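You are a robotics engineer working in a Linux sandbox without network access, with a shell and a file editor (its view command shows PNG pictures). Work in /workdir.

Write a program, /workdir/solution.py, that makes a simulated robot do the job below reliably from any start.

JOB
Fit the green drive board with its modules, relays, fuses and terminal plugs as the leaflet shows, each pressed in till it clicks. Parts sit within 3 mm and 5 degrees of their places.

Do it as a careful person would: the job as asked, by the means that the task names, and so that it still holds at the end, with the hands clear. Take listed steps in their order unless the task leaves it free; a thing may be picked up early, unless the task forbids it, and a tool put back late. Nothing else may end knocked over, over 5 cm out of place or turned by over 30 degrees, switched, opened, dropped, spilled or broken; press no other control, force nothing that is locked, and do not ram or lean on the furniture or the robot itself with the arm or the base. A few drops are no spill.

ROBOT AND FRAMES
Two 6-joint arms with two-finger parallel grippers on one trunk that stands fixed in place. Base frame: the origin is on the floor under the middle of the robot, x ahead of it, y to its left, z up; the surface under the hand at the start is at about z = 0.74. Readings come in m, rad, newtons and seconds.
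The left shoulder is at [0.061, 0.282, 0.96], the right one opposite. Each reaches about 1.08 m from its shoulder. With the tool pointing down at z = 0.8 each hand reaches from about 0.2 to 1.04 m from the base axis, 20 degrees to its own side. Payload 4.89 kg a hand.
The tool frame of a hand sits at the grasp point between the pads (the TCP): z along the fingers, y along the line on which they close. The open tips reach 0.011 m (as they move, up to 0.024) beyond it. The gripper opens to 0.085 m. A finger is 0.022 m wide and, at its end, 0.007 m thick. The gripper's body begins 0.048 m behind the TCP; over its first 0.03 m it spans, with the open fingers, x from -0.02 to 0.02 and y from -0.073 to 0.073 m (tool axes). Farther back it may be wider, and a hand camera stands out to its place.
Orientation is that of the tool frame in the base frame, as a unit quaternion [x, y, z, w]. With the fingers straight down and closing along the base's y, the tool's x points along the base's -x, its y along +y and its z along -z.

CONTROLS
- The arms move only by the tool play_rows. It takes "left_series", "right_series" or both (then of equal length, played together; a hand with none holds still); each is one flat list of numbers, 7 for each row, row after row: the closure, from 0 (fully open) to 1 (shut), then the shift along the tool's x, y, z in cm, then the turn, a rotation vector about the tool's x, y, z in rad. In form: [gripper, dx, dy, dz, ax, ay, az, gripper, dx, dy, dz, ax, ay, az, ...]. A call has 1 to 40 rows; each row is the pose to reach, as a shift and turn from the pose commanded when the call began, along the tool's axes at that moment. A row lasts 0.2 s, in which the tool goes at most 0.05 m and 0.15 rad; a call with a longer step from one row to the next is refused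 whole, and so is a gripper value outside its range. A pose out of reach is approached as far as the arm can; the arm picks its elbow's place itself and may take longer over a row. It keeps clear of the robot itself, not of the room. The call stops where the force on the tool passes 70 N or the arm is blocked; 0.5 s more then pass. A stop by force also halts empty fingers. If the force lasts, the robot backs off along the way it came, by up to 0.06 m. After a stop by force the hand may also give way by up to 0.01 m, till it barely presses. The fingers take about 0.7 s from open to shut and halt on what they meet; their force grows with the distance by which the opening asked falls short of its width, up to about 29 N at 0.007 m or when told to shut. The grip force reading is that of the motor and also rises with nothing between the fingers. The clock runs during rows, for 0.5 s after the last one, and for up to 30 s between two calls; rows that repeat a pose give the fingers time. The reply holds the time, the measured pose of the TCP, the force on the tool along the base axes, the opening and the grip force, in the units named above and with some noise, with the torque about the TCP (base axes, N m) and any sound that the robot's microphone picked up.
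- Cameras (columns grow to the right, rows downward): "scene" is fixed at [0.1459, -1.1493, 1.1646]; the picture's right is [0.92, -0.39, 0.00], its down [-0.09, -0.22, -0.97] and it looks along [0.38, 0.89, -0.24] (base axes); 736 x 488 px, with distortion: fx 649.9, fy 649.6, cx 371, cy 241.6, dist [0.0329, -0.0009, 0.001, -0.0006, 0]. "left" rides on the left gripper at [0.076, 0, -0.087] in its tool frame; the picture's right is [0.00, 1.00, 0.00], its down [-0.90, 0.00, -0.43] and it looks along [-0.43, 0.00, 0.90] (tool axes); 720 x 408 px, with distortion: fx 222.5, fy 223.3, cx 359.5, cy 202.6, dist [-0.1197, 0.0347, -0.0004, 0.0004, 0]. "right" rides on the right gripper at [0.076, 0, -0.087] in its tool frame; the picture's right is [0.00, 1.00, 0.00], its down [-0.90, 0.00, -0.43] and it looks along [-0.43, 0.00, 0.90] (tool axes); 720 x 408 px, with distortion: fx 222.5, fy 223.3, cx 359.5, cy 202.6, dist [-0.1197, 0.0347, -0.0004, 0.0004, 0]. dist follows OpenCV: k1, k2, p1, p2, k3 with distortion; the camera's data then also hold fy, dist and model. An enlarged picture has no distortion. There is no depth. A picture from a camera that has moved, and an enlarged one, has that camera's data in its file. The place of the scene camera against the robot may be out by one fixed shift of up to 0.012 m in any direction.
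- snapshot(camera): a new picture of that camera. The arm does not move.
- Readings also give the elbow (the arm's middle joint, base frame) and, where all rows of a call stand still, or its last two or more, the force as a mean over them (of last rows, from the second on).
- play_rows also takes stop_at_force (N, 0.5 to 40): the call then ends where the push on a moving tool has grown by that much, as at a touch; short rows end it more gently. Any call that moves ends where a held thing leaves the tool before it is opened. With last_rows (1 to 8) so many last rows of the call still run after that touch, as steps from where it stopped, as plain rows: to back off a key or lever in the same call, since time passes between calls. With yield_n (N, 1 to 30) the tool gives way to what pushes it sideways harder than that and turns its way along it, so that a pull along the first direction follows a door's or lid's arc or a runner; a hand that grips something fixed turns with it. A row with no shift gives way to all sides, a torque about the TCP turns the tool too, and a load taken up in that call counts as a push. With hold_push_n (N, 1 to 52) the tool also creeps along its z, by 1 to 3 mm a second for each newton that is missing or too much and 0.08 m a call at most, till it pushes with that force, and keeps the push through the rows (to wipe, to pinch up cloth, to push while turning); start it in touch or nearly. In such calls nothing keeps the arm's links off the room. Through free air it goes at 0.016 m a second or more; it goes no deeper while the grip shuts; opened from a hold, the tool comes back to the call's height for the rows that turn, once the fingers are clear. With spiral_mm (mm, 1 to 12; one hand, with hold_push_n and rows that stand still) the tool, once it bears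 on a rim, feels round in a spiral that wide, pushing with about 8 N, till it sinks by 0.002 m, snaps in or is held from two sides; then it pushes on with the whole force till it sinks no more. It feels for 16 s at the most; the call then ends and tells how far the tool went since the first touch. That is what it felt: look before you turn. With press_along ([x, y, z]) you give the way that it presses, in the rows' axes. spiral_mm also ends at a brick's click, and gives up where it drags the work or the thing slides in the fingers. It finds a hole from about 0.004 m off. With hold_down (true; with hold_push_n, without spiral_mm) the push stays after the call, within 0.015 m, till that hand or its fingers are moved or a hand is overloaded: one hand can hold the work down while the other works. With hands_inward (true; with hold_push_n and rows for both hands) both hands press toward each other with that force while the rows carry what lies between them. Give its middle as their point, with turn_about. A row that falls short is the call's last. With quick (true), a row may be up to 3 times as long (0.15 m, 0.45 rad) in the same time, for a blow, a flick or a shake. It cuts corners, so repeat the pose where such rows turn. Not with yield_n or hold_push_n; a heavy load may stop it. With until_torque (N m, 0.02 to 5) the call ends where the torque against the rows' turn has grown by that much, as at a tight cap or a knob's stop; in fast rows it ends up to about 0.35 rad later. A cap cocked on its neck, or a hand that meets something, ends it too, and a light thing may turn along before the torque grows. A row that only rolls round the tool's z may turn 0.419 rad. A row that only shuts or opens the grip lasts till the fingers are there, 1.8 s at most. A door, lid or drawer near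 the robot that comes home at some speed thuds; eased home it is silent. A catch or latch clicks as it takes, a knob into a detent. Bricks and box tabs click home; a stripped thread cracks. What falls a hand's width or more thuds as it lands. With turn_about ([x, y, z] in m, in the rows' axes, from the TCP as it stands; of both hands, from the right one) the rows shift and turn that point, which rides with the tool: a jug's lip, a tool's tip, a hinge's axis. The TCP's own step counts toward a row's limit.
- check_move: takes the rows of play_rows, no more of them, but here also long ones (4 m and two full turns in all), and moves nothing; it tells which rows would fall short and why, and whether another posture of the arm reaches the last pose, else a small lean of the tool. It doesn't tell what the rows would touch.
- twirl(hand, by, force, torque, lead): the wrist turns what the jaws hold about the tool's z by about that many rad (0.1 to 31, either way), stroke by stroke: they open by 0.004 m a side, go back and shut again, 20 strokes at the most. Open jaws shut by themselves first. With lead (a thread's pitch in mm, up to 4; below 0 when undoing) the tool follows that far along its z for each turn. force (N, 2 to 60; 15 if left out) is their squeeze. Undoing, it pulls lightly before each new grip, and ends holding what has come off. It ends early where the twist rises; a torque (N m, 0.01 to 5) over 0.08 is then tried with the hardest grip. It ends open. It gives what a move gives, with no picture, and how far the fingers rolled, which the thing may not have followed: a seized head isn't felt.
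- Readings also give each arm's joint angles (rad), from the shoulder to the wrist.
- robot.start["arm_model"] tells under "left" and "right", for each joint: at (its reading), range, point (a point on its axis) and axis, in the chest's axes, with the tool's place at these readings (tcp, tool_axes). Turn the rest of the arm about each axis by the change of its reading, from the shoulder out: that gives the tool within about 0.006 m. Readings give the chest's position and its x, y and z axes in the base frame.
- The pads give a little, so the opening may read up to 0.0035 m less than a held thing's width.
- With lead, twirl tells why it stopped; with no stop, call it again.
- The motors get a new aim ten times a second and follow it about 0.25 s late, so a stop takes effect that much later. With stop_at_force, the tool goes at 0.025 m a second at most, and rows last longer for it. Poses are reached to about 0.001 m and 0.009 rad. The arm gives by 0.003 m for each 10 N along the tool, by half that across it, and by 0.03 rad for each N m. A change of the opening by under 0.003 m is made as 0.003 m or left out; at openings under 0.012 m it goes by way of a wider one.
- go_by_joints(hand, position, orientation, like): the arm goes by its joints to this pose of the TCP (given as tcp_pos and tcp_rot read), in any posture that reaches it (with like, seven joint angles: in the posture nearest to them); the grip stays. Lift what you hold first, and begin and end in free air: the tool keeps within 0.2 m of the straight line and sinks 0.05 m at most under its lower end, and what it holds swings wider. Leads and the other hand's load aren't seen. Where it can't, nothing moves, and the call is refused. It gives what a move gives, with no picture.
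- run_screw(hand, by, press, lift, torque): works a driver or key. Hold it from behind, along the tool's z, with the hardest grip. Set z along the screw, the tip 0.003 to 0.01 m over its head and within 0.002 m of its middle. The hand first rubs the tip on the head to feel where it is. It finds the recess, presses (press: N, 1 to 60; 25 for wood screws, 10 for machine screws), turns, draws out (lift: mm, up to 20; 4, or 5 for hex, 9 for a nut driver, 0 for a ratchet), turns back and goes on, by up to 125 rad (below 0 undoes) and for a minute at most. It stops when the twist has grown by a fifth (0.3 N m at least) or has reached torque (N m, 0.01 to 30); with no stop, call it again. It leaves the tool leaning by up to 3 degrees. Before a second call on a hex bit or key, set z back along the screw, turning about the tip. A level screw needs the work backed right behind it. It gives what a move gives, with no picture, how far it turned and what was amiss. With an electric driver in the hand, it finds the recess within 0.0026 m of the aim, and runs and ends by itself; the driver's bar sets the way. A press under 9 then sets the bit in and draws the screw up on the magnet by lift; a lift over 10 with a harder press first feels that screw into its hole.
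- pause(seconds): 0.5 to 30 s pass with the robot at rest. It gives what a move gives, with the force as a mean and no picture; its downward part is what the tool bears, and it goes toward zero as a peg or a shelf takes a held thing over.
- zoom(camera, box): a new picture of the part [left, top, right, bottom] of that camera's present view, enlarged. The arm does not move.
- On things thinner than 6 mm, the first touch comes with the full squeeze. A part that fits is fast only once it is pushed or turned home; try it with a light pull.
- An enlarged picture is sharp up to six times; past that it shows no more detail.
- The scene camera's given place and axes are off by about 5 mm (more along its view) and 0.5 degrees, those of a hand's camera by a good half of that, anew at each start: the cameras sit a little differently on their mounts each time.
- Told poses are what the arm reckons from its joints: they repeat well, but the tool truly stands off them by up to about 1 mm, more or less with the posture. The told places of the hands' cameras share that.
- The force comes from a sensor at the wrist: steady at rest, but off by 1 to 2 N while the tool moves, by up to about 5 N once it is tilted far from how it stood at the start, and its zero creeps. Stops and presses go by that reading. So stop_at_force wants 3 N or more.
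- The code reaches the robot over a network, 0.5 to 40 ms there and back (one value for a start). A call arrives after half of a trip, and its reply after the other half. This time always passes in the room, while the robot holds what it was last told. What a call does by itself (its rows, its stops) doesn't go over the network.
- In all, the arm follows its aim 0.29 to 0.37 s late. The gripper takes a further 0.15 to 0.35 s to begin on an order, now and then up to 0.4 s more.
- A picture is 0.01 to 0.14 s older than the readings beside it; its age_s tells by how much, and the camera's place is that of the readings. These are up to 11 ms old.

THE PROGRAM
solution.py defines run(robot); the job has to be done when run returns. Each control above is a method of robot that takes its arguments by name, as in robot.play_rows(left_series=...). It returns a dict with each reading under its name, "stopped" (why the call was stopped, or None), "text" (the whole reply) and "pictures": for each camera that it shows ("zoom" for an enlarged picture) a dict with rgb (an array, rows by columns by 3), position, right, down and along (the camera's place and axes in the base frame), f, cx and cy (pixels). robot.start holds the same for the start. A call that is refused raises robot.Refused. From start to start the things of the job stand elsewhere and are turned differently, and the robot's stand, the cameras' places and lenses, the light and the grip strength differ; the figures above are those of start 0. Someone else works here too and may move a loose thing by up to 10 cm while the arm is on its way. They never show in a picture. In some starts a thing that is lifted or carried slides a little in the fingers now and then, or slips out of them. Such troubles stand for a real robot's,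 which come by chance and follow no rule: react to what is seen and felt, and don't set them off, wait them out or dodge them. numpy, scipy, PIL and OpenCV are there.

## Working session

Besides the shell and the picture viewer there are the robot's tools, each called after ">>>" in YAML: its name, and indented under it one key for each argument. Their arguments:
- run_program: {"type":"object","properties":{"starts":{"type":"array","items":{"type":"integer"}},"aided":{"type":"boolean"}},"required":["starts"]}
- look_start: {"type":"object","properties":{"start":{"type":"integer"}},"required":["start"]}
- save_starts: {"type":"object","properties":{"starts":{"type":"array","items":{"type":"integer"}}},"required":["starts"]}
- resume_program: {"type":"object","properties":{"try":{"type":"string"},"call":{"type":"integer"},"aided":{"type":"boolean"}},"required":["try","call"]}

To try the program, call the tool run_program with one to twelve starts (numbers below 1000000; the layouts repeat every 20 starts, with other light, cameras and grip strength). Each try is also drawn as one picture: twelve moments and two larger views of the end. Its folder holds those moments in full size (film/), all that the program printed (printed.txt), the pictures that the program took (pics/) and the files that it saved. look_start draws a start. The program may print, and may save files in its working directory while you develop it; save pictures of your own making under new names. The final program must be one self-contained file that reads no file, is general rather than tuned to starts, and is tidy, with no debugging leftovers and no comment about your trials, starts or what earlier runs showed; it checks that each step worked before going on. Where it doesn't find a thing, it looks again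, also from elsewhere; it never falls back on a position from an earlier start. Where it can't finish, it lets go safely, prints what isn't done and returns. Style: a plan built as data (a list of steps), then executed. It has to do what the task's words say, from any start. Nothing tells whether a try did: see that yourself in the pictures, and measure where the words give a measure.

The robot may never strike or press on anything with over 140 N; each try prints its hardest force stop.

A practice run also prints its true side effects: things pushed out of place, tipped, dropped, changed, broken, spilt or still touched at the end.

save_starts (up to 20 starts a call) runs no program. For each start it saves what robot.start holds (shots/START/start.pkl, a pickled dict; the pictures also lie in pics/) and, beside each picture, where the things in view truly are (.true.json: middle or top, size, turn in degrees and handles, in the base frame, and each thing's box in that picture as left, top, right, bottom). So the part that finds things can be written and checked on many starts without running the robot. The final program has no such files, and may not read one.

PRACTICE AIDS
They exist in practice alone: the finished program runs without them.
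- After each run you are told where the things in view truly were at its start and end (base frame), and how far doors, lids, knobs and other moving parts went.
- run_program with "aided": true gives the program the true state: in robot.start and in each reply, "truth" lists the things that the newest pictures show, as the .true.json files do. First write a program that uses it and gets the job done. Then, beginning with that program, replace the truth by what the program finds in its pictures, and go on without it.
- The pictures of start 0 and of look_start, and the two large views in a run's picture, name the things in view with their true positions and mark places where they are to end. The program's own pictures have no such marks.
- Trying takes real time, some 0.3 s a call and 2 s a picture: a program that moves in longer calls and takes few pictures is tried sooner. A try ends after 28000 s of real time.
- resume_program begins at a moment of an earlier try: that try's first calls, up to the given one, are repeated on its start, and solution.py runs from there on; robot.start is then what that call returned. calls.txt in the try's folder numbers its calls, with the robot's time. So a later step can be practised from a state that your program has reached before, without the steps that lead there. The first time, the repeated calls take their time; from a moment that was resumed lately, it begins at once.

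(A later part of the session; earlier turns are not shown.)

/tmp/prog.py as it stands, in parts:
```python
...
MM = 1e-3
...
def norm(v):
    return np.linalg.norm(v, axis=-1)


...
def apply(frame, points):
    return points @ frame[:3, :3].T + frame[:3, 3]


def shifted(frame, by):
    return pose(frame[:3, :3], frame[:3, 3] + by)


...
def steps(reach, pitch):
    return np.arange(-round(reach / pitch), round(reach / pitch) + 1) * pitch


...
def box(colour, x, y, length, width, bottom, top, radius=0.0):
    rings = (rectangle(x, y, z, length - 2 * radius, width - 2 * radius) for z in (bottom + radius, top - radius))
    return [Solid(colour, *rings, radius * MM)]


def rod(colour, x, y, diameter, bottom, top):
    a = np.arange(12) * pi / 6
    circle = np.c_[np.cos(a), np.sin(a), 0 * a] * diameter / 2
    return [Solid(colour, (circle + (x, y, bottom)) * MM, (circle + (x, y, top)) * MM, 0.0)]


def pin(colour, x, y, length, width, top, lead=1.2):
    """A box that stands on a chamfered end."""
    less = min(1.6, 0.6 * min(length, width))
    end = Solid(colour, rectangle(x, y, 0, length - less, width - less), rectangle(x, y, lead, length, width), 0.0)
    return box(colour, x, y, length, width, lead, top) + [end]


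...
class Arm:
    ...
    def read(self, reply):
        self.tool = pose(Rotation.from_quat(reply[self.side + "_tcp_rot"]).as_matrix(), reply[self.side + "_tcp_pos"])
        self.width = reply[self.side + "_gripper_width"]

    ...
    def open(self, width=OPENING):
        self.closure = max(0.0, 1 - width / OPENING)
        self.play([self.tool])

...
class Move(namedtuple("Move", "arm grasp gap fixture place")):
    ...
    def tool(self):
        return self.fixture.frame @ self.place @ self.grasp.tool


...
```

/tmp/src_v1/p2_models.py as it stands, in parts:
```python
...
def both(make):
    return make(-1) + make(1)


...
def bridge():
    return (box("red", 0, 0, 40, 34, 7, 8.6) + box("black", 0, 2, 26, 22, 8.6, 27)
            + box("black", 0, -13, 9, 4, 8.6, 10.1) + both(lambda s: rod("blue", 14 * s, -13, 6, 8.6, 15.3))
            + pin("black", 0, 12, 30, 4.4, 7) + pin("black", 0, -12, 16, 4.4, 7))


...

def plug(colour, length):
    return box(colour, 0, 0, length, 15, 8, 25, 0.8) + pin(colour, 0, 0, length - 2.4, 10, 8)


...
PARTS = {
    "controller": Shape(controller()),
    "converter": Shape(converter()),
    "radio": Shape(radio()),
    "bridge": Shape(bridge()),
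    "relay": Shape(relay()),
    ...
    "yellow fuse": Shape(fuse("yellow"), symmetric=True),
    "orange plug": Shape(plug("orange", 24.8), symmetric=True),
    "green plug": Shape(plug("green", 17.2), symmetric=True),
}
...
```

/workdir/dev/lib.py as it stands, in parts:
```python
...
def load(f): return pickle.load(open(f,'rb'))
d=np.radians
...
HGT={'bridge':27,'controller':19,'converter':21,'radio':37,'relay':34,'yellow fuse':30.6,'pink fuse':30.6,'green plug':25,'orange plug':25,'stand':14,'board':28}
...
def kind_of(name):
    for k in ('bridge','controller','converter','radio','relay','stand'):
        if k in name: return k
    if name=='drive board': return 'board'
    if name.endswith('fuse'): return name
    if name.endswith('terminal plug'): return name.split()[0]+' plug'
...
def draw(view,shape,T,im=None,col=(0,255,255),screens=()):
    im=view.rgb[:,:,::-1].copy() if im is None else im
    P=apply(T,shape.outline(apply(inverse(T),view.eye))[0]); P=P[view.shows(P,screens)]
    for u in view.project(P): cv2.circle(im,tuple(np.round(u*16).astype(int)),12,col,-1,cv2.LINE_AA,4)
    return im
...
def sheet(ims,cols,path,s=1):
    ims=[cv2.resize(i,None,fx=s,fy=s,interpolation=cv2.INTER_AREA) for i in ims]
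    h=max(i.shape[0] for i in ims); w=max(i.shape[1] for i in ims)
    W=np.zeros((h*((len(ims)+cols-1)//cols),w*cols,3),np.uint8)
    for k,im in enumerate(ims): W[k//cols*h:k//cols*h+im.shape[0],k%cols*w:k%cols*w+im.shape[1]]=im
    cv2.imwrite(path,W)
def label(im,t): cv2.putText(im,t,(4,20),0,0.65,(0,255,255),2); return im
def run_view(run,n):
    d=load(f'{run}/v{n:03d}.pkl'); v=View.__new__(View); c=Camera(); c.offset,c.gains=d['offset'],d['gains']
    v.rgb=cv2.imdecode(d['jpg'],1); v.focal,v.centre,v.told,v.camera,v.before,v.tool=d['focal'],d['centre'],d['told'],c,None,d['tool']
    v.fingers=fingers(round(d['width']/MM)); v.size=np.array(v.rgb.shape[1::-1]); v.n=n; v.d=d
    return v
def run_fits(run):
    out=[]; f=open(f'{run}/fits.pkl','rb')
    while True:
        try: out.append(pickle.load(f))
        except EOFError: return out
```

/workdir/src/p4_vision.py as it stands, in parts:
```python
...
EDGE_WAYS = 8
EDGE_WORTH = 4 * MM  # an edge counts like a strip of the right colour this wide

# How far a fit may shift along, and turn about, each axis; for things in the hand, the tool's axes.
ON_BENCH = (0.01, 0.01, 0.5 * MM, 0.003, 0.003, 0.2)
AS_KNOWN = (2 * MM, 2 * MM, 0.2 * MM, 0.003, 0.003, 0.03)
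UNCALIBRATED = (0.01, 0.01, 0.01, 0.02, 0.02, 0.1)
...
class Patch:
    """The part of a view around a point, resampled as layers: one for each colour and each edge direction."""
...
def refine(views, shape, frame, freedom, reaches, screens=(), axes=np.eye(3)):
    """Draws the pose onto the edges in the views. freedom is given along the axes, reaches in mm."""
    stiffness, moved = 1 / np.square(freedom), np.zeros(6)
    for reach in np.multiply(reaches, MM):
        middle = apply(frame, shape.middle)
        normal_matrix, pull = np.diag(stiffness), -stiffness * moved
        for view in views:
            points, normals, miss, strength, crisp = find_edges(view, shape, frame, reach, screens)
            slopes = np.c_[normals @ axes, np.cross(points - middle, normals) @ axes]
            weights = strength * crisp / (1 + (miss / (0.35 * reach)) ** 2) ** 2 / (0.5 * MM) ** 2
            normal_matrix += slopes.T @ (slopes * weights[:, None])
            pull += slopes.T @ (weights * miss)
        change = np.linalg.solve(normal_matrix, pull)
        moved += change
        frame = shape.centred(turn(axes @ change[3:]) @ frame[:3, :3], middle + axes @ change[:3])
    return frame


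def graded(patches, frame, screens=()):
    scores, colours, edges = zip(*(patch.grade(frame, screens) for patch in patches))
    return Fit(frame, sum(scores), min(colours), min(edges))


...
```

View /workdir/pics/a.png

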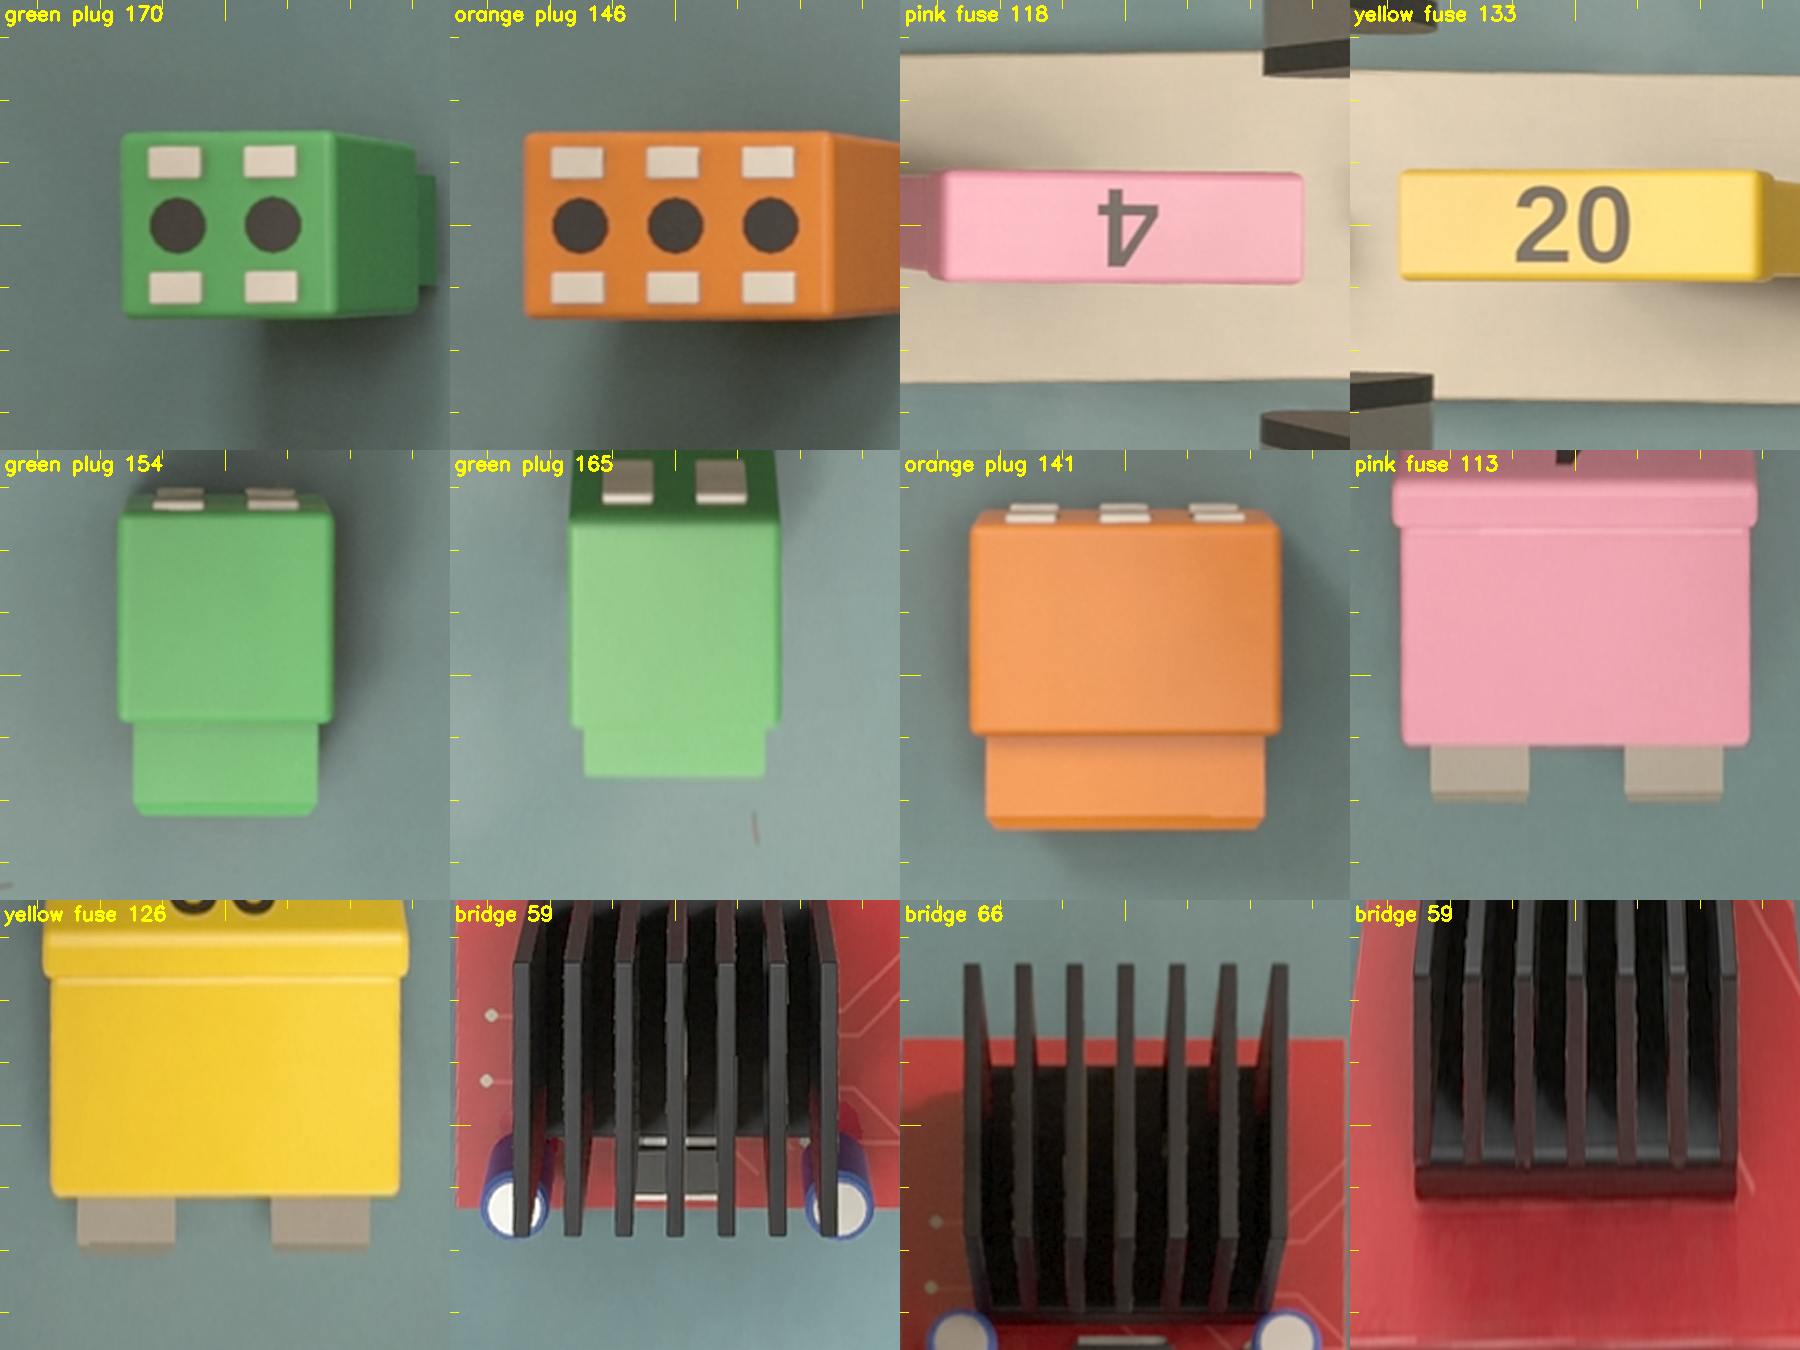

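```bash
cd /workdir/dev && cat > t_hold0.py <<'E'
from lib import *
cases=[]
for r in ('012_start3','013_start0','013_start1','013_start2','013_start3'):
    run='/workdir/runs/'+r; F=run_fits(run); seen=set()
    for ns,k,T,w in F:
        if w=='measure_hold' and ns[0] not in seen:
            n=ns[0]; seen.add(n); d=load(f'{run}/v{n:03d}.pkl'); prev=load(f'{run}/v{n-1:03d}.pkl')['who']
            c=apply(T,np.array([0,0,HGT[k]*5e-4]))
            ts=[t for t in d['truth'] or [] if kind_of(t['name'])==k]
            if not ts: print(r,n,k,'no truth'); continue
            t=min(ts,key=lambda t:norm(np.array(t['centre'])-c))
            last=[T2 for ns2,k2,T2,w2 in F if ns2==ns and w2=='measure_hold'][-1]
            c2=apply(last,np.array([0,0,HGT[k]*5e-4]))
            e=(np.array(t['centre'])-c)@d['tool'][:3,:3]*1e3; e2=(np.array(t['centre'])-c2)@d['tool'][:3,:3]*1e3
            tilt=np.degrees(acos(T[2,2])); tilt2=np.degrees(acos(last[2,2]))
            first=prev.startswith('glance')
            cases.append((r,n,k,T,t,first))
            if first and (norm(e)>1.8 or abs(tilt-t['tilt'])>3 or last is not T and norm(c-c2)>1.5e-3): print(r,n,k,'still err',e.round(1),'tilt %.0f true %.0f slid %.0f'%(tilt,t['tilt'],tilt2),'slid err',e2.round(1))
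pickle.dump(cases,open('/tmp/hold_cases.pkl','wb')); print(len(cases),sum(c[-1] for c in cases)); print(t)
E
python3 t_hold0.py
```

```text
013_start0 59 radio still err [ 0.1 -1.1 -0.9] tilt 0 true 6 slid 2 slid err [-0.4  0.7  0.6]
013_start0 82 radio still err [ 0.3 -0.8 -0.3] tilt 0 true 4 slid 3 slid err [ 0.6 -0.2 -0.1]
013_start0 89 radio still err [-0.3 -0.6  0.1] tilt 1 true 1 slid 4 slid err [ 0.6 -0.6 -1.3]
013_start0 97 bridge still err [ 0.8 -0.2  4.6] tilt 0 true 2 slid 20 slid err [ 1.1 -1.5 -5.5]
013_start0 136 relay still err [-3.9  0.1  4.8] tilt 1 true 2 slid 1 slid err [-0.8  0.   2.3]
013_start1 127 yellow fuse still err [0.9 0.9 1.3] tilt 0 true 0 slid 7 slid err [ 4.2  0.3 -3.2]
013_start1 142 orange plug still err [-0.1 -0.2  1. ] tilt 1 true 0 slid 19 slid err [-0.8 -0.4 -1.2]
013_start1 155 green plug still err [ 0.1 -0.1  0.7] tilt 0 true 0 slid 37 slid err [-0.2  0.  -2.3]
013_start1 166 green plug still err [0.4 0.2 1.8] tilt 0 true 1 slid 4 slid err [ 3.1  0.7 -3.4]
013_start1 171 green plug still err [-0.3  0.6  1.4] tilt 0 true 1 slid 41 slid err [ -3.6  -0.3 -12.4]
013_start1 179 green plug still err [-2.2  0.2  0.8] tilt 0 true 1 slid 37 slid err [-2.1  0.6 -0.8]
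013_start1 216 green plug still err [ 0.4 -0.2  0.7] tilt 0 true 1 slid 9 slid err [ -3.4   0.5 -13.8]
013_start1 224 green plug still err [-1.7  0.2  2.1] tilt 90 true 80 slid 101 slid err [-1.9  0.8  0.1]
013_start1 233 green plug still err [-0.7 -0.5  1.5] tilt 0 true 1 slid 35 slid err [-3.6 -0.3  0.8]
013_start1 244 green plug still err [ 0.1 -0.2  0.5] tilt 0 true 0 slid 42 slid err [ -2.6  -0.7 -13.7]
013_start1 252 green plug still err [-0.9 -1.2 -0.2] tilt 0 true 0 slid 5 slid err [ 0.  -1.3  2.6]
013_start1 259 green plug still err [-0.1 -0.9  0.3] tilt 1 true 2 slid 17 slid err [-3.7 -2.4 -8.7]
013_start1 269 green plug still err [ 0.4 -0.2 -0.8] tilt 0 true 1 slid 19 slid err [ -3.3  -0.1 -15.2]
013_start2 31 converter still err [ 0.8 -2.4  6.4] tilt 0 true 0 slid 2 slid err [ 0.1 -0.7 -0.7]
013_start2 39 radio still err [ 0.8 -0.7  2.4] tilt 56 true 58 slid 56 slid err [ 0.8 -0.7  2.4]
013_start2 60 bridge still err [0.8 0.  0. ] tilt 1 true 1 slid 31 slid err [ 5.4 -2.5 -8.1]
013_start2 69 bridge still err [-0.7 -0.2  1.6] tilt 1 true 4 slid 1 slid err [-0.7 -0.2  1.6]
013_start3 28 converter still err [ 0.1 -0.5  2.1] tilt 1 true 0 slid 1 slid err [ 0.1 -0.5  2.1]
013_start3 41 radio still err [-0.5 -1.   0.5] tilt 1 true 6 slid 3 slid err [-1.6 -0.2  2.5]
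013_start3 48 radio still err [-0.  -0.7  1.9] tilt 57 true 56 slid 57 slid err [-0.  -0.7  1.9]
013_start3 76 bridge still err [ 0.3 -0.   0.5] tilt 0 true 0 slid 27 slid err [ 3.1  0.3 -7.7]
013_start3 132 pink fuse still err [-0.2 -0.6  1.5] tilt 0 true 1 slid 14 slid err [ 1.6 -0.5 -1.2]
013_start3 139 pink fuse still err [-0.4 -0.   1.2] tilt 0 true 3 slid 5 slid err [ 1.4  0.1 -0.3]
013_start3 206 yellow fuse still err [0.2 0.2 1.1] tilt 0 true 5 slid 8 slid err [ 5.7 -0.3 -7.5]
013_start3 220 yellow fuse still err [-0.3 -0.   1.9] tilt 0 true 1 slid 0 slid err [-0.3 -0.   1.9]
013_start3 238 yellow fuse still err [4.2 1.2 1.3] tilt 0 true 16 slid 29 slid err [ 6.7 -0.2 -7.9]
139 88
{'name': 'yellow fuse', 'centre': [0.595, -0.085, 0.826], 'size': [0.029, 0.009, 0.031], 'yaw': 17.0, 'tilt': 5, 'foot_top_z': [0.809, 0.842]}
```

```bash
cd /workdir && cp -r src /tmp/src_v2 && python3 - <<'E'
import re
def sub(f,a,b,n=1):
    s=open(f).read(); assert s.count(a)>=1,(f,a); open(f,'w').write(s.replace(a,b) if n==0 else s.replace(a,b,n))
f='src/p2_models.py'
sub(f,'''    return (box("red", 0, 0, 40, 34, 7, 8.6) + box("black", 0, 2, 26, 22, 8.6, 27)
''','''    fins = [fin for x in steps(12.35, 12.35 / 3) for fin in box("black", x, 2, 1.3, 22, 11.6, 27)]
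    return (box("red", 0, 0, 40, 34, 7, 8.6) + box("black", 0, 2, 26, 22, 8.6, 11.6) + fins
''')
sub(f,'''def plug(colour, length):
    return box(colour, 0, 0, length, 15, 8, 25, 0.8) + pin(colour, 0, 0, length - 2.4, 10, 8)
''','''def plug(colour, poles):
    length = 7.6 * poles + 2
    solids = box(colour, 0, 0, length, 15, 8, 25, 0.8) + pin(colour, 0, 0, length - 2.4, 10, 8)
    for x in 7.6 * (np.arange(poles) - (poles - 1) / 2):
        solids += rod("dark", x, 0, 4.5, 24.9, 25.05) + both(lambda s: box("metal", x, 5 * s, 4.1, 2.4, 24.9, 25.6))
    return solids
''')
sub(f,'plug("orange", 24.8)','plug("orange", 3)'); sub(f,'plug("green", 17.2)','plug("green", 2)')
f='src/p4_vision.py'
sub(f,'ON_BENCH = (0.01, 0.01, 0.5 * MM, 0.003, 0.003, 0.2)','ON_BENCH = (0.01, 0.01, 0.1 * MM, 0.001, 0.001, 0.2)')
sub(f,'AS_KNOWN = (2 * MM, 2 * MM, 0.2 * MM, 0.003, 0.003, 0.03)','AS_KNOWN = (2 * MM, 2 * MM, 0.1 * MM, 0.003, 0.003, 0.05)')
sub(f,'** 2 / (0.5 * MM) ** 2\n','** 2 / EDGE_DOUBT ** 2\n')
sub(f,'EDGE_WORTH = 4 * MM  # an edge counts like a strip of the right colour this wide\n','''EDGE_WORTH = 4 * MM  # an edge counts like a strip of the right colour this wide
EDGE_DOUBT = 2 * MM  # of each edge point; generous, as neighbours err alike
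''')
E
cat > dev/t_hold.py <<'E'
from lib import *
cases=load('/tmp/hold_cases.pkl')
for r,n,k,T,t,first in cases:
    if not first: continue
    run='/workdir/runs/'+r; v=run_view(run,n); sh=PARTS[k]; axes=v.tool[:3,:3]
    P=[Patch(v,sh,apply(T,sh.middle),0.016)]
    out=[]
    for dz in np.arange(0,13,1.5):
        f=graded(P,refine([v],sh,shifted(T,-Z*dz*MM),(0.6*MM,0.8*MM,0.8*MM,0.04,0.025,0.015),(1.5,1.2,1,0.8,0.6,0.5),axes=axes))
        c=apply(f.frame,np.array([0,0,HGT[k]*5e-4])); out.append((f,(np.array(t['centre'])-c)@axes*1e3))
    b=max(range(len(out)),key=lambda i:out[i][0].edges)
    print(r[-1],n,k[:9].ljust(9),' '.join('%2.0f'%(f.edges*100) for f,e in out),'|',' '.join('%2.0f'%(f.colour*100) for f,e in out[::2]),'|',b,out[0][1].round(1),out[b][1].round(1) if b else '')
E
cd dev && python3 t_hold.py
```

```text
0 22 controlle 86 65 49 41 36 34 31 27 21 | 22 21 17 14 12 | 0 [ 0.7 -0.2  0.6] 
0 30 converter 88 67 41 33 28 27 22 21 22 | 79 74 70 64 63 | 0 [ 0.6 -0.6  1.2] 
0 38 radio     90 63 52 34 27 27 25 25 20 | 72 66 56 49 39 | 0 [ 1.  -0.2  0.8] 
0 45 radio     72 53 48 45 43 34 39 34 31 | 67 56 50 43 39 | 0 [0.7 0.1 0.9] 
0 52 radio     72 55 50 42 40 29 32 32 26 | 64 53 47 41 36 | 0 [ 1.6 -0.2 -0. ] 
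0 59 radio     46 38 37 29 21 16 18 16 24 | 49 46 41 39 39 | 0 [ 0.1 -1.1 -0.9] 
0 68 radio     80 58 55 49 38 37 29 32 30 | 65 52 47 42 37 | 0 [ 1.3  0.3 -0.1] 
0 75 radio     69 53 48 42 41 33 35 31 27 | 65 54 48 40 36 | 0 [0.6 0.1 0.3] 
0 82 radio     46 40 30 25 17 23 27 20 14 | 52 50 45 42 43 | 0 [ 0.3 -0.7 -0.3] 
0 89 radio     61 50 40 38 26 28 25 27 20 | 57 53 48 46 45 | 0 [-0.3 -0.6  0.1] 
0 97 bridge    44 48 57 49 49 42 37 38 37 | 39 52 55 52 52 | 2 [ 0.8 -0.6  4.6] [ 0.5 -0.7  1.4]
0 107 bridge    78 67 59 47 44 40 35 32 31 | 41 40 37 35 36 | 0 [ 0.4 -0.1  0.3] 
0 118 relay     83 55 21 11  8 10  6  6  6 | 33 17  6 -6 -15 | 0 [ 0.4 -0.5  0.8] 
0 123 relay     87 59 52 43 53 36 39 30 23 | 75 75 74 76 78 | 0 [ 0.4 -0.9  0.4] 
0 131 relay     85 56 47 48 39 35 32 28 24 | 71 67 60 55 50 | 0 [-0.7 -0.2  1. ] 
0 136 relay     40 24  8  3  2  1  1  2  2 | 53 36 20  5 -9 | 0 [-3.9  0.1  4.8] 
0 141 relay     84 46  7 42 44  7  6 18 19 | 61 61 62 67 69 | 0 [-0.6 -0.7  1.3] 
0 152 pink fuse 42 40 31 18 11 11 10  6  5 | 74 62 53 39 27 | 0 [-0.8 -0.3  0.3] 
0 157 pink fuse 53 20 28 16  3  4  0  0  0 | 53 34  9 -8 -24 | 0 [-0.3 -0.6  1. ] 
0 162 pink fuse 79 58 47 48 42 40 40 41 40 | 69 65 64 61 63 | 0 [ 0.3 -0.7  0.7] 
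1 20 controlle 81 62 49 44 37 36 36 33 29 | 41 37 32 27 21 | 0 [0.3 0.  1.3] 
1 28 converter 82 56 41 32 27 27 21 22 22 | 32 31 31 29 30 | 0 [ 0.2 -0.1  1.1] 
1 42 radio     80 66 57 40 32 30 24 26 27 | 55 53 50 47 43 | 0 [ 0.1  0.  -0.1] 
1 47 radio     87 51 42 37 28 21 17 17 17 | 54 40 18 -2 -20 | 0 [-0.1 -0.7  1.4] 
1 52 radio     87 59 53 42 36 21 29 22 21 | 67 62 54 50 46 | 0 [ 0.2 -0.1  0.1] 
1 59 radio     70 49 49 50 41 34 26 28 27 | 34 28 25 27 26 | 0 [ 0.3  0.6 -0. ] 
1 67 bridge    80 70 62 55 49 45 47 48 48 | 41 42 39 41 39 | 0 [0.1 0.4 1.1] 
1 75 bridge    75 71 61 51 50 44 39 40 39 | 47 46 41 39 38 | 0 [-0.9  0.9  1.1] 
1 83 relay     89 61 54 35 25 21 18 17 17 | 64 60 53 47 40 | 0 [-1.3 -0.2  1.2] 
1 88 relay     70 53 40 20 18 13 14 10  6 | 80 77 73 70 66 | 0 [-0.1  0.8  1.2] 
1 93 relay     89 52 50 43 30 32 31 28 19 | 16 16 14 14 16 | 0 [0.4 0.5 1.3] 
1 101 relay     80 63 46 24 20 15 15 11  9 | 27 18 13  6 -4 | 0 [-0.4  0.2  1.4] 
1 106 relay     85 58 50 54 51 43 31 27 23 | 39 40 42 47 51 | 0 [-0.2  0.1  1.5] 
1 114 pink fuse 68 45 17 12 23 32 29  6  1 | 72 65 59 57 53 | 0 [0.2 0.1 0.7] 
1 119 pink fuse 77 59 48 49 47 42 42 43 43 | 36 34 37 38 42 | 0 [-0.5 -0.8  1. ] 
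1 127 yellow fu 58 41 38 28  7  4  3  3  3 | 32 32 33 33 34 | 0 [0.8 0.9 1.2] 
1 134 yellow fu 78 58 47 46 39 36 40 33 29 | 30 27 29 30 32 | 0 [-1.2 -0.4  0.9] 
1 142 orange pl 63 51 27 19 14 24 20 12 12 | 67 66 59 53 46 | 0 [-0.1 -0.2  1. ] 
1 147 orange pl 83 36 25 32 26 20 33 29 18 | 44 40 42 44 46 | 0 [ 0.1 -0.2  1.1] 
1 155 green plu 56 22  5  2  9  0  0  0  0 | 45 34 22 13  8 | 0 [ 0.1 -0.1  0.7] 
1 166 green plu 43 31 28 25 20 19 19 28 33 | 45 21 17 13 10 | 0 [0.4 0.2 1.8] 
1 171 green plu 61 16 12 15 10 10 26 25 15 | 45 49 52 59 66 | 0 [-0.3  0.2  1.4] 
1 179 green plu 28  9  2  6  0  0  0  0  0 | 13  0 -11 -21 -28 | 0 [-2.2  0.2  0.8] 
1 197 green plu 61 23  5  2  3  1  0  1  1 | 13 -2 -10 -18 -26 | 0 [-0.2 -0.2  0.6] 
1 216 green plu 72 32 21 22 18 14 21 19 14 | 51 53 53 58 64 | 0 [ 0.4 -0.3  0.7] 
1 224 green plu 23  9 16 20  9 15 11 22  6 | 26 30 17  4 -6 | 0 [-1.7  0.2  2.1] 
1 233 green plu 49 28 19 15 19 14 12 12  9 | 38 31 27 22 21 | 0 [-0.7 -0.6  1.5] 
1 244 green plu 62 28 16 17 12 16 24 16 23 | 52 55 56 62 70 | 0 [ 0.1 -0.2  0.5] 
1 252 green plu 32  6  5  5  8  3  2  4  1 | 14 13 13 14 14 | 0 [-0.9 -1.2 -0.2] 
1 259 green plu 63 26 14 14 13 10 26 24 14 | 50 52 53 61 67 | 0 [-0.1 -0.7  0.3] 
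1 269 green plu 60 29 15 16 13  9 12 19 21 | 47 50 51 59 65 | 0 [ 0.4 -0.3 -0.8] 
2 20 controlle 83 65 49 38 34 31 31 29 27 | 42 38 32 27 23 | 0 [ 1.  -0.   0.7] 
2 31 converter 34 26 17 19 29 41 34 22 13 | 39 50 60 62 60 | 5 [ 0.9 -2.3  6.4] [ 0.8 -2.3 -1.1]
2 39 radio     72 71 44 30 23 18 15 10  6 | 62 36 10 -10 -28 | 0 [ 0.7 -0.7  2.4] 
2 44 radio     88 52 44 37 30 23 19 17 14 | 50 34 11 -10 -26 | 0 [ 0.1 -0.4  0.9] 
2 49 radio     59 45 40 32 30 20 27 32 22 | 49 47 44 43 42 | 0 [0.1 1.  0.2] 
2 60 bridge    67 61 47 43 42 36 33 36 37 | 55 53 48 48 49 | 0 [ 0.8 -0.   0.1] 
2 69 bridge    70 54 50 43 37 35 23 32 26 | 37 35 31 27 24 | 0 [-0.7 -0.3  1.5] 
2 87 bridge    79 69 62 54 52 43 42 41 35 | 36 37 35 37 37 | 0 [ 0.9 -0.7  1.3] 
2 95 relay     90 79 74 65 55 36 17 11  9 | 83 85 86 85 84 | 0 [ 1.1  1.1 -0.3] 
2 102 relay     91 64 58 52 38 37 41 27 19 | 55 58 57 57 55 | 0 [-0.5 -0.3  0.7] 
2 110 relay     59 30 20 14 10  8  7  8  8 | 40 22 10  0 -12 | 0 [-0.1 -0.9  0.2] 
2 115 relay     92 58 46 40 42 45 30 31 30 | 60 64 63 63 62 | 0 [-0.   0.3  1.2] 
2 139 pink fuse 91 69 39 35 28 12  9  7  6 | 83 79 71 58 46 | 0 [ 0.1 -0.4  0.1] 
2 144 pink fuse 77 74 33  9  3  5  8  7 10 | 76 75 72 68 65 | 0 [ 0.6 -0.3  1.3] 
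2 149 pink fuse 76 58 48 48 39 39 33 27 22 | 48 45 48 49 51 | 0 [ 0.3 -0.3  1.1] 
3 20 controlle 81 66 51 41 38 36 34 30 25 | 32 28 21 16 13 | 0 [ 0.6 -0.3 -0.2] 
3 28 converter 84 61 44 36 32 30 24 21 23 | 51 53 55 56 55 | 0 [ 0.1 -0.5  2. ] 
3 36 radio     68 63 40 35 35 33 32 27 27 | 54 48 39 31 26 | 0 [ 0.2 -0.3  0.5] 
3 41 radio     52 44 40 31 25 23 26 25 21 | 49 40 36 35 32 | 0 [-0.4 -1.   0.5] 
3 48 radio     83 81 67 49 46 44 40 31 18 | 55 56 49 42 33 | 0 [-0.  -0.7  1.9] 
3 55 radio     86 52 40 38 28 25 20 20 19 | 29 12 -7 -22 -35 | 0 [-0.4  0.6  1.3] 
3 60 radio     85 65 58 50 42 27 22 27 29 | 63 59 52 49 46 | 0 [ 0.4 -0.   0.6] 
3 68 bridge    72 66 57 47 44 40 36 34 32 | 33 35 36 36 37 | 0 [ 1.1 -0.1  0.7] 
3 76 bridge    72 62 59 49 48 44 38 34 31 | 31 33 33 34 36 | 0 [0.3 0.  0.4] 
3 84 relay     70 38 30 21 13 12  7  6  6 | 37 31 23 13 -3 | 0 [-0.6 -0.1  1. ] 
3 89 relay     75 77 59 57 39 39 42 30 25 | 53 54 54 53 51 | 1 [ 1.  -0.7  0.8] [ 1.1 -0.8 -0.6]
3 97 relay     68 40 36 37 34 28 33 23 27 | 14  8  5  4  7 | 0 [-0.2  0.1  1.3] 
3 102 relay     91 60 59 59 45 41 40 35 23 | 53 53 52 52 50 | 0 [-0.2 -0.5  1. ] 
3 116 pink fuse 90 53 22 25 21 23 15  4  4 | 82 73 61 51 41 | 0 [0.3 0.7 1.4] 
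3 121 pink fuse 66 23 34 13 10 11  0  0  1 | 60 56 50 42 32 | 0 [-0.4  0.2  1.2] 
3 132 pink fuse 57 26 31 21 11 12 23  8 10 | 38 36 39 37 31 | 0 [-0.3 -0.6  1.5] 
3 139 pink fuse 56 28 34 18 11 14 16 20  7 | 56 53 52 48 40 | 0 [-0.4 -0.1  1.2] 
3 144 pink fuse 77 58 56 54 50 49 45 43 40 | 44 46 49 54 57 | 0 [-0.3  0.1  1.4] 
3 206 yellow fu 35 36 30 13  4  3  4  5 20 | 66 66 62 58 55 | 1 [0.2 0.2 1.1] [ 1.2  0.2 -0. ]
3 213 yellow fu 48 39 13  7  3  2  4 22 37 | 73 70 67 66 61 | 0 [1.2 0.5 0.9] 
3 220 yellow fu 81 55 52 48 45 42 42 40 35 | 48 47 48 49 51 | 0 [-0.3  0.   1.9] 
3 238 yellow fu 24 24 17 12 21 29 34 20 20 | 74 85 89 89 86 | 6 [4.2 1.2 1.3] [ 5.   1.3 -7.6]
```

```bash
cd /workdir && cat > dev/ed.py <<'E'
def sub(f,a,b,n=1):
    f='/workdir/src/'+[x for x in __import__('os').listdir('/workdir/src') if x.startswith(f)][0]
    s=open(f).read(); assert s.count(a)>=1,(f,a); assert n==0 or s.count(a)==1,('many',a); open(f,'w').write(s.replace(a,b))
def between(f,a,b,new):
    f='/workdir/src/'+[x for x in __import__('os').listdir('/workdir/src') if x.startswith(f)][0]
    s=open(f).read(); i=s.index(a); j=s.index(b,i+1) if b else len(s); open(f,'w').write(s[:i]+new+s[j:])
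E
cd dev && python3 - <<'E'
from ed import *
sub('p4','''            weights = strength * crisp / (1 + (miss / (0.35 * reach)) ** 2) ** 2 / EDGE_DOUBT ** 2
''','''            trust = 1 / (1 + (miss / (0.35 * reach)) ** 2) ** 2
            weights = strength * crisp * trust * len(trust) / (trust.sum() + 1) / EDGE_DOUBT ** 2
''')
E
cat > t_hold.py <<'E'
from lib import *
cases=load('/tmp/hold_cases.pkl'); ims=[]
for r,n,k,T,t,first in cases:
    if not first: continue
    run='/workdir/runs/'+r; v=run_view(run,n); sh=PARTS[k]; axes=v.tool[:3,:3]; g0=-run_view(run,n-1).tool[2,:3]@axes.T
    P=[Patch(v,sh,apply(T,sh.middle),0.016)]
    out=[]
    for g in (-Z,g0):
      for dz in np.arange(0,13,2):
        f=graded(P,refine([v],sh,shifted(T,g*dz*MM),(0.7*MM,1*MM,0.7*MM,0.04,0.03,0.015),(2,1.5,1.2,1,0.8,0.6,0.5),axes=axes))
        c=apply(f.frame,np.array([0,0,HGT[k]*5e-4])); out.append((f,(np.array(t['centre'])-c)@axes*1e3))
    b=max(range(len(out)),key=lambda i:out[i][0].edges-0.05*(i%7>0))
    if out[0][0].edges<0.7 or b:
        print(r[-1],n,k[:9].ljust(9),' '.join('%2.0f'%(f.edges*100) for f,e in out),'|',b,out[0][1].round(1),out[b][1].round(1) if b else '')
        ims.append(label(draw(v,sh,out[b][0].frame),f'{r[-1]} {n}')[:,110:610])
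sheet(ims,6,'/workdir/pics/a.png',0.62)
E
python3 t_hold.py
```

```text
0 59 radio     47 37 34 22 19 23 27 47 37 35 22 19 23 26 | 0 [ 0.1 -1.1 -0.9] 
0 75 radio     70 54 43 41 37 32 28 70 54 43 41 38 32 27 | 0 [0.6 0.1 0.3] 
0 82 radio     48 40 32 26 29 32 18 48 40 32 26 29 32 18 | 0 [ 0.5 -0.6 -0.2] 
0 89 radio     63 49 39 28 29 30 20 63 49 39 26 28 30 20 | 0 [-0.3 -0.7  0.1] 
0 97 bridge    50 69 73 72 58 43 39 50 68 74 72 59 43 39 | 9 [ 0.8 -0.8  4.6] [ 0.6 -1.   0.4]
0 136 relay     43 13  7  2  1  2  2 43 53 59 67 68 61 46 | 11 [-3.8  0.1  4.8] [ 1.9  0.  -0.7]
0 152 pink fuse 42 38 30 10  8 10 10 42 38 31 10  8 10 11 | 0 [-0.8 -0.3  0.3] 
0 157 pink fuse 52 20 19  3  0  1  0 52 69 61 48 43 40 36 | 8 [-0.3 -0.6  1.1] [ 1.5 -0.6 -0.1]
1 114 pink fuse 70 56 17 30 32 30  1 70 24 14 26  8 19  3 | 0 [0.2 0.  0.7] 
1 142 orange pl 64 45 20 15 26 15 12 64 63 47 35 33 36 35 | 0 [-0.1 -0.2  1. ] 
1 155 green plu 56 16  3  9  0  0  0 56 63 54 45 41 32 29 | 8 [ 0.1 -0.1  0.7] [ 1.8 -0.1 -0.5]
1 171 green plu 60 32 14 11 12 30 15 60 32 16 11 12 30 15 | 0 [-0.2  0.1  1.4] 
1 179 green plu 30  4  2  0  0  0  0 30 57 59 55 52 39 41 | 9 [-2.1  0.2  0.8] [ 0.8  0.2 -1.8]
1 197 green plu 62 11  3  3  0  0  1 62 61 61 51 51 44 45 | 0 [-0.2 -0.2  0.6] 
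1 224 green plu 43 25 29 14 13 23  6 43 22 20 19 19 24 21 | 0 [-1.7  0.8  2.1] 
1 233 green plu 49 30 20 22 16 11  9 49 59 55 49 42 35 34 | 8 [-0.7 -0.6  1.5] [ 1.  -0.6  0.3]
1 244 green plu 62 31 17 12 23 21 23 62 31 17 12 23 21 23 | 0 [ 0.1 -0.2  0.5] 
1 252 green plu 34  6  7  9  2  2  1 34 47 47 46 48 42 38 | 11 [-0.8 -1.2 -0.1] [ 4.8 -1.3 -5.8]
1 259 green plu 63 33 14 13 14 29 18 63 32 13 13 16 29 20 | 0 [-0.1 -0.7  0.3] 
1 269 green plu 61 33 14 13 10 18 22 61 33 14 13 10 19 22 | 0 [ 0.4 -0.4 -0.8] 
2 31 converter 40 27 16 42 43 25 14 40 27 16 40 43 26 17 | 0 [ 0.9 -1.9  6.4] 
2 60 bridge    67 62 44 42 35 36 37 67 62 44 42 35 35 37 | 0 [ 0.8 -0.   0.1] 
2 110 relay     59 40 13 10  8  7  8 59 72 66 52 47 40 35 | 8 [-0.1 -0.9  0.2] [ 1.5 -0.9 -1.1]
3 36 radio     69 64 38 35 33 27 27 69 59 32 27 15 15 14 | 0 [ 0.2 -0.3  0.5] 
3 41 radio     52 44 37 25 28 24 28 52 44 37 25 28 23 28 | 0 [-0.4 -0.9  0.5] 
3 84 relay     70 37 23 14  9  7  6 70 70 77 71 55 46 43 | 9 [-0.6 -0.1  1. ] [ 2.1 -0.1 -2.1]
3 97 relay     68 37 38 35 37 27 29 68 72 71 60 46 43 40 | 0 [-0.2  0.1  1.3] 
3 121 pink fuse 66 38 16 10  6  0  1 66 63 70 73 62 45 34 | 10 [-0.4  0.2  1.2] [ 3.6  0.2 -3.2]
3 132 pink fuse 58 25 21 10 14 20 12 58 64 60 55 38 33 31 | 8 [-0.3 -0.6  1.5] [ 1.4 -0.6  0.2]
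3 139 pink fuse 56 27 27 11 11 23  7 56 66 64 53 39 30 29 | 8 [-0.4 -0.1  1.2] [ 1.1  0.  -0.1]
3 206 yellow fu 35 37 35  8  4 31 39 35 44 10 20 13 13 14 | 8 [0.2 0.2 1.1] [-1.2  0.3 -0.4]
3 213 yellow fu 48 42  9  3  3 32 38 48 47 21 14 28 16 10 | 0 [1.2 0.5 0.9] 
3 238 yellow fu 26 23 15 22 33 29 20 26 21 25 35 19 17 33 | 10 [4.  1.2 1.2] [ 3.1  0.9 -4.5]
```

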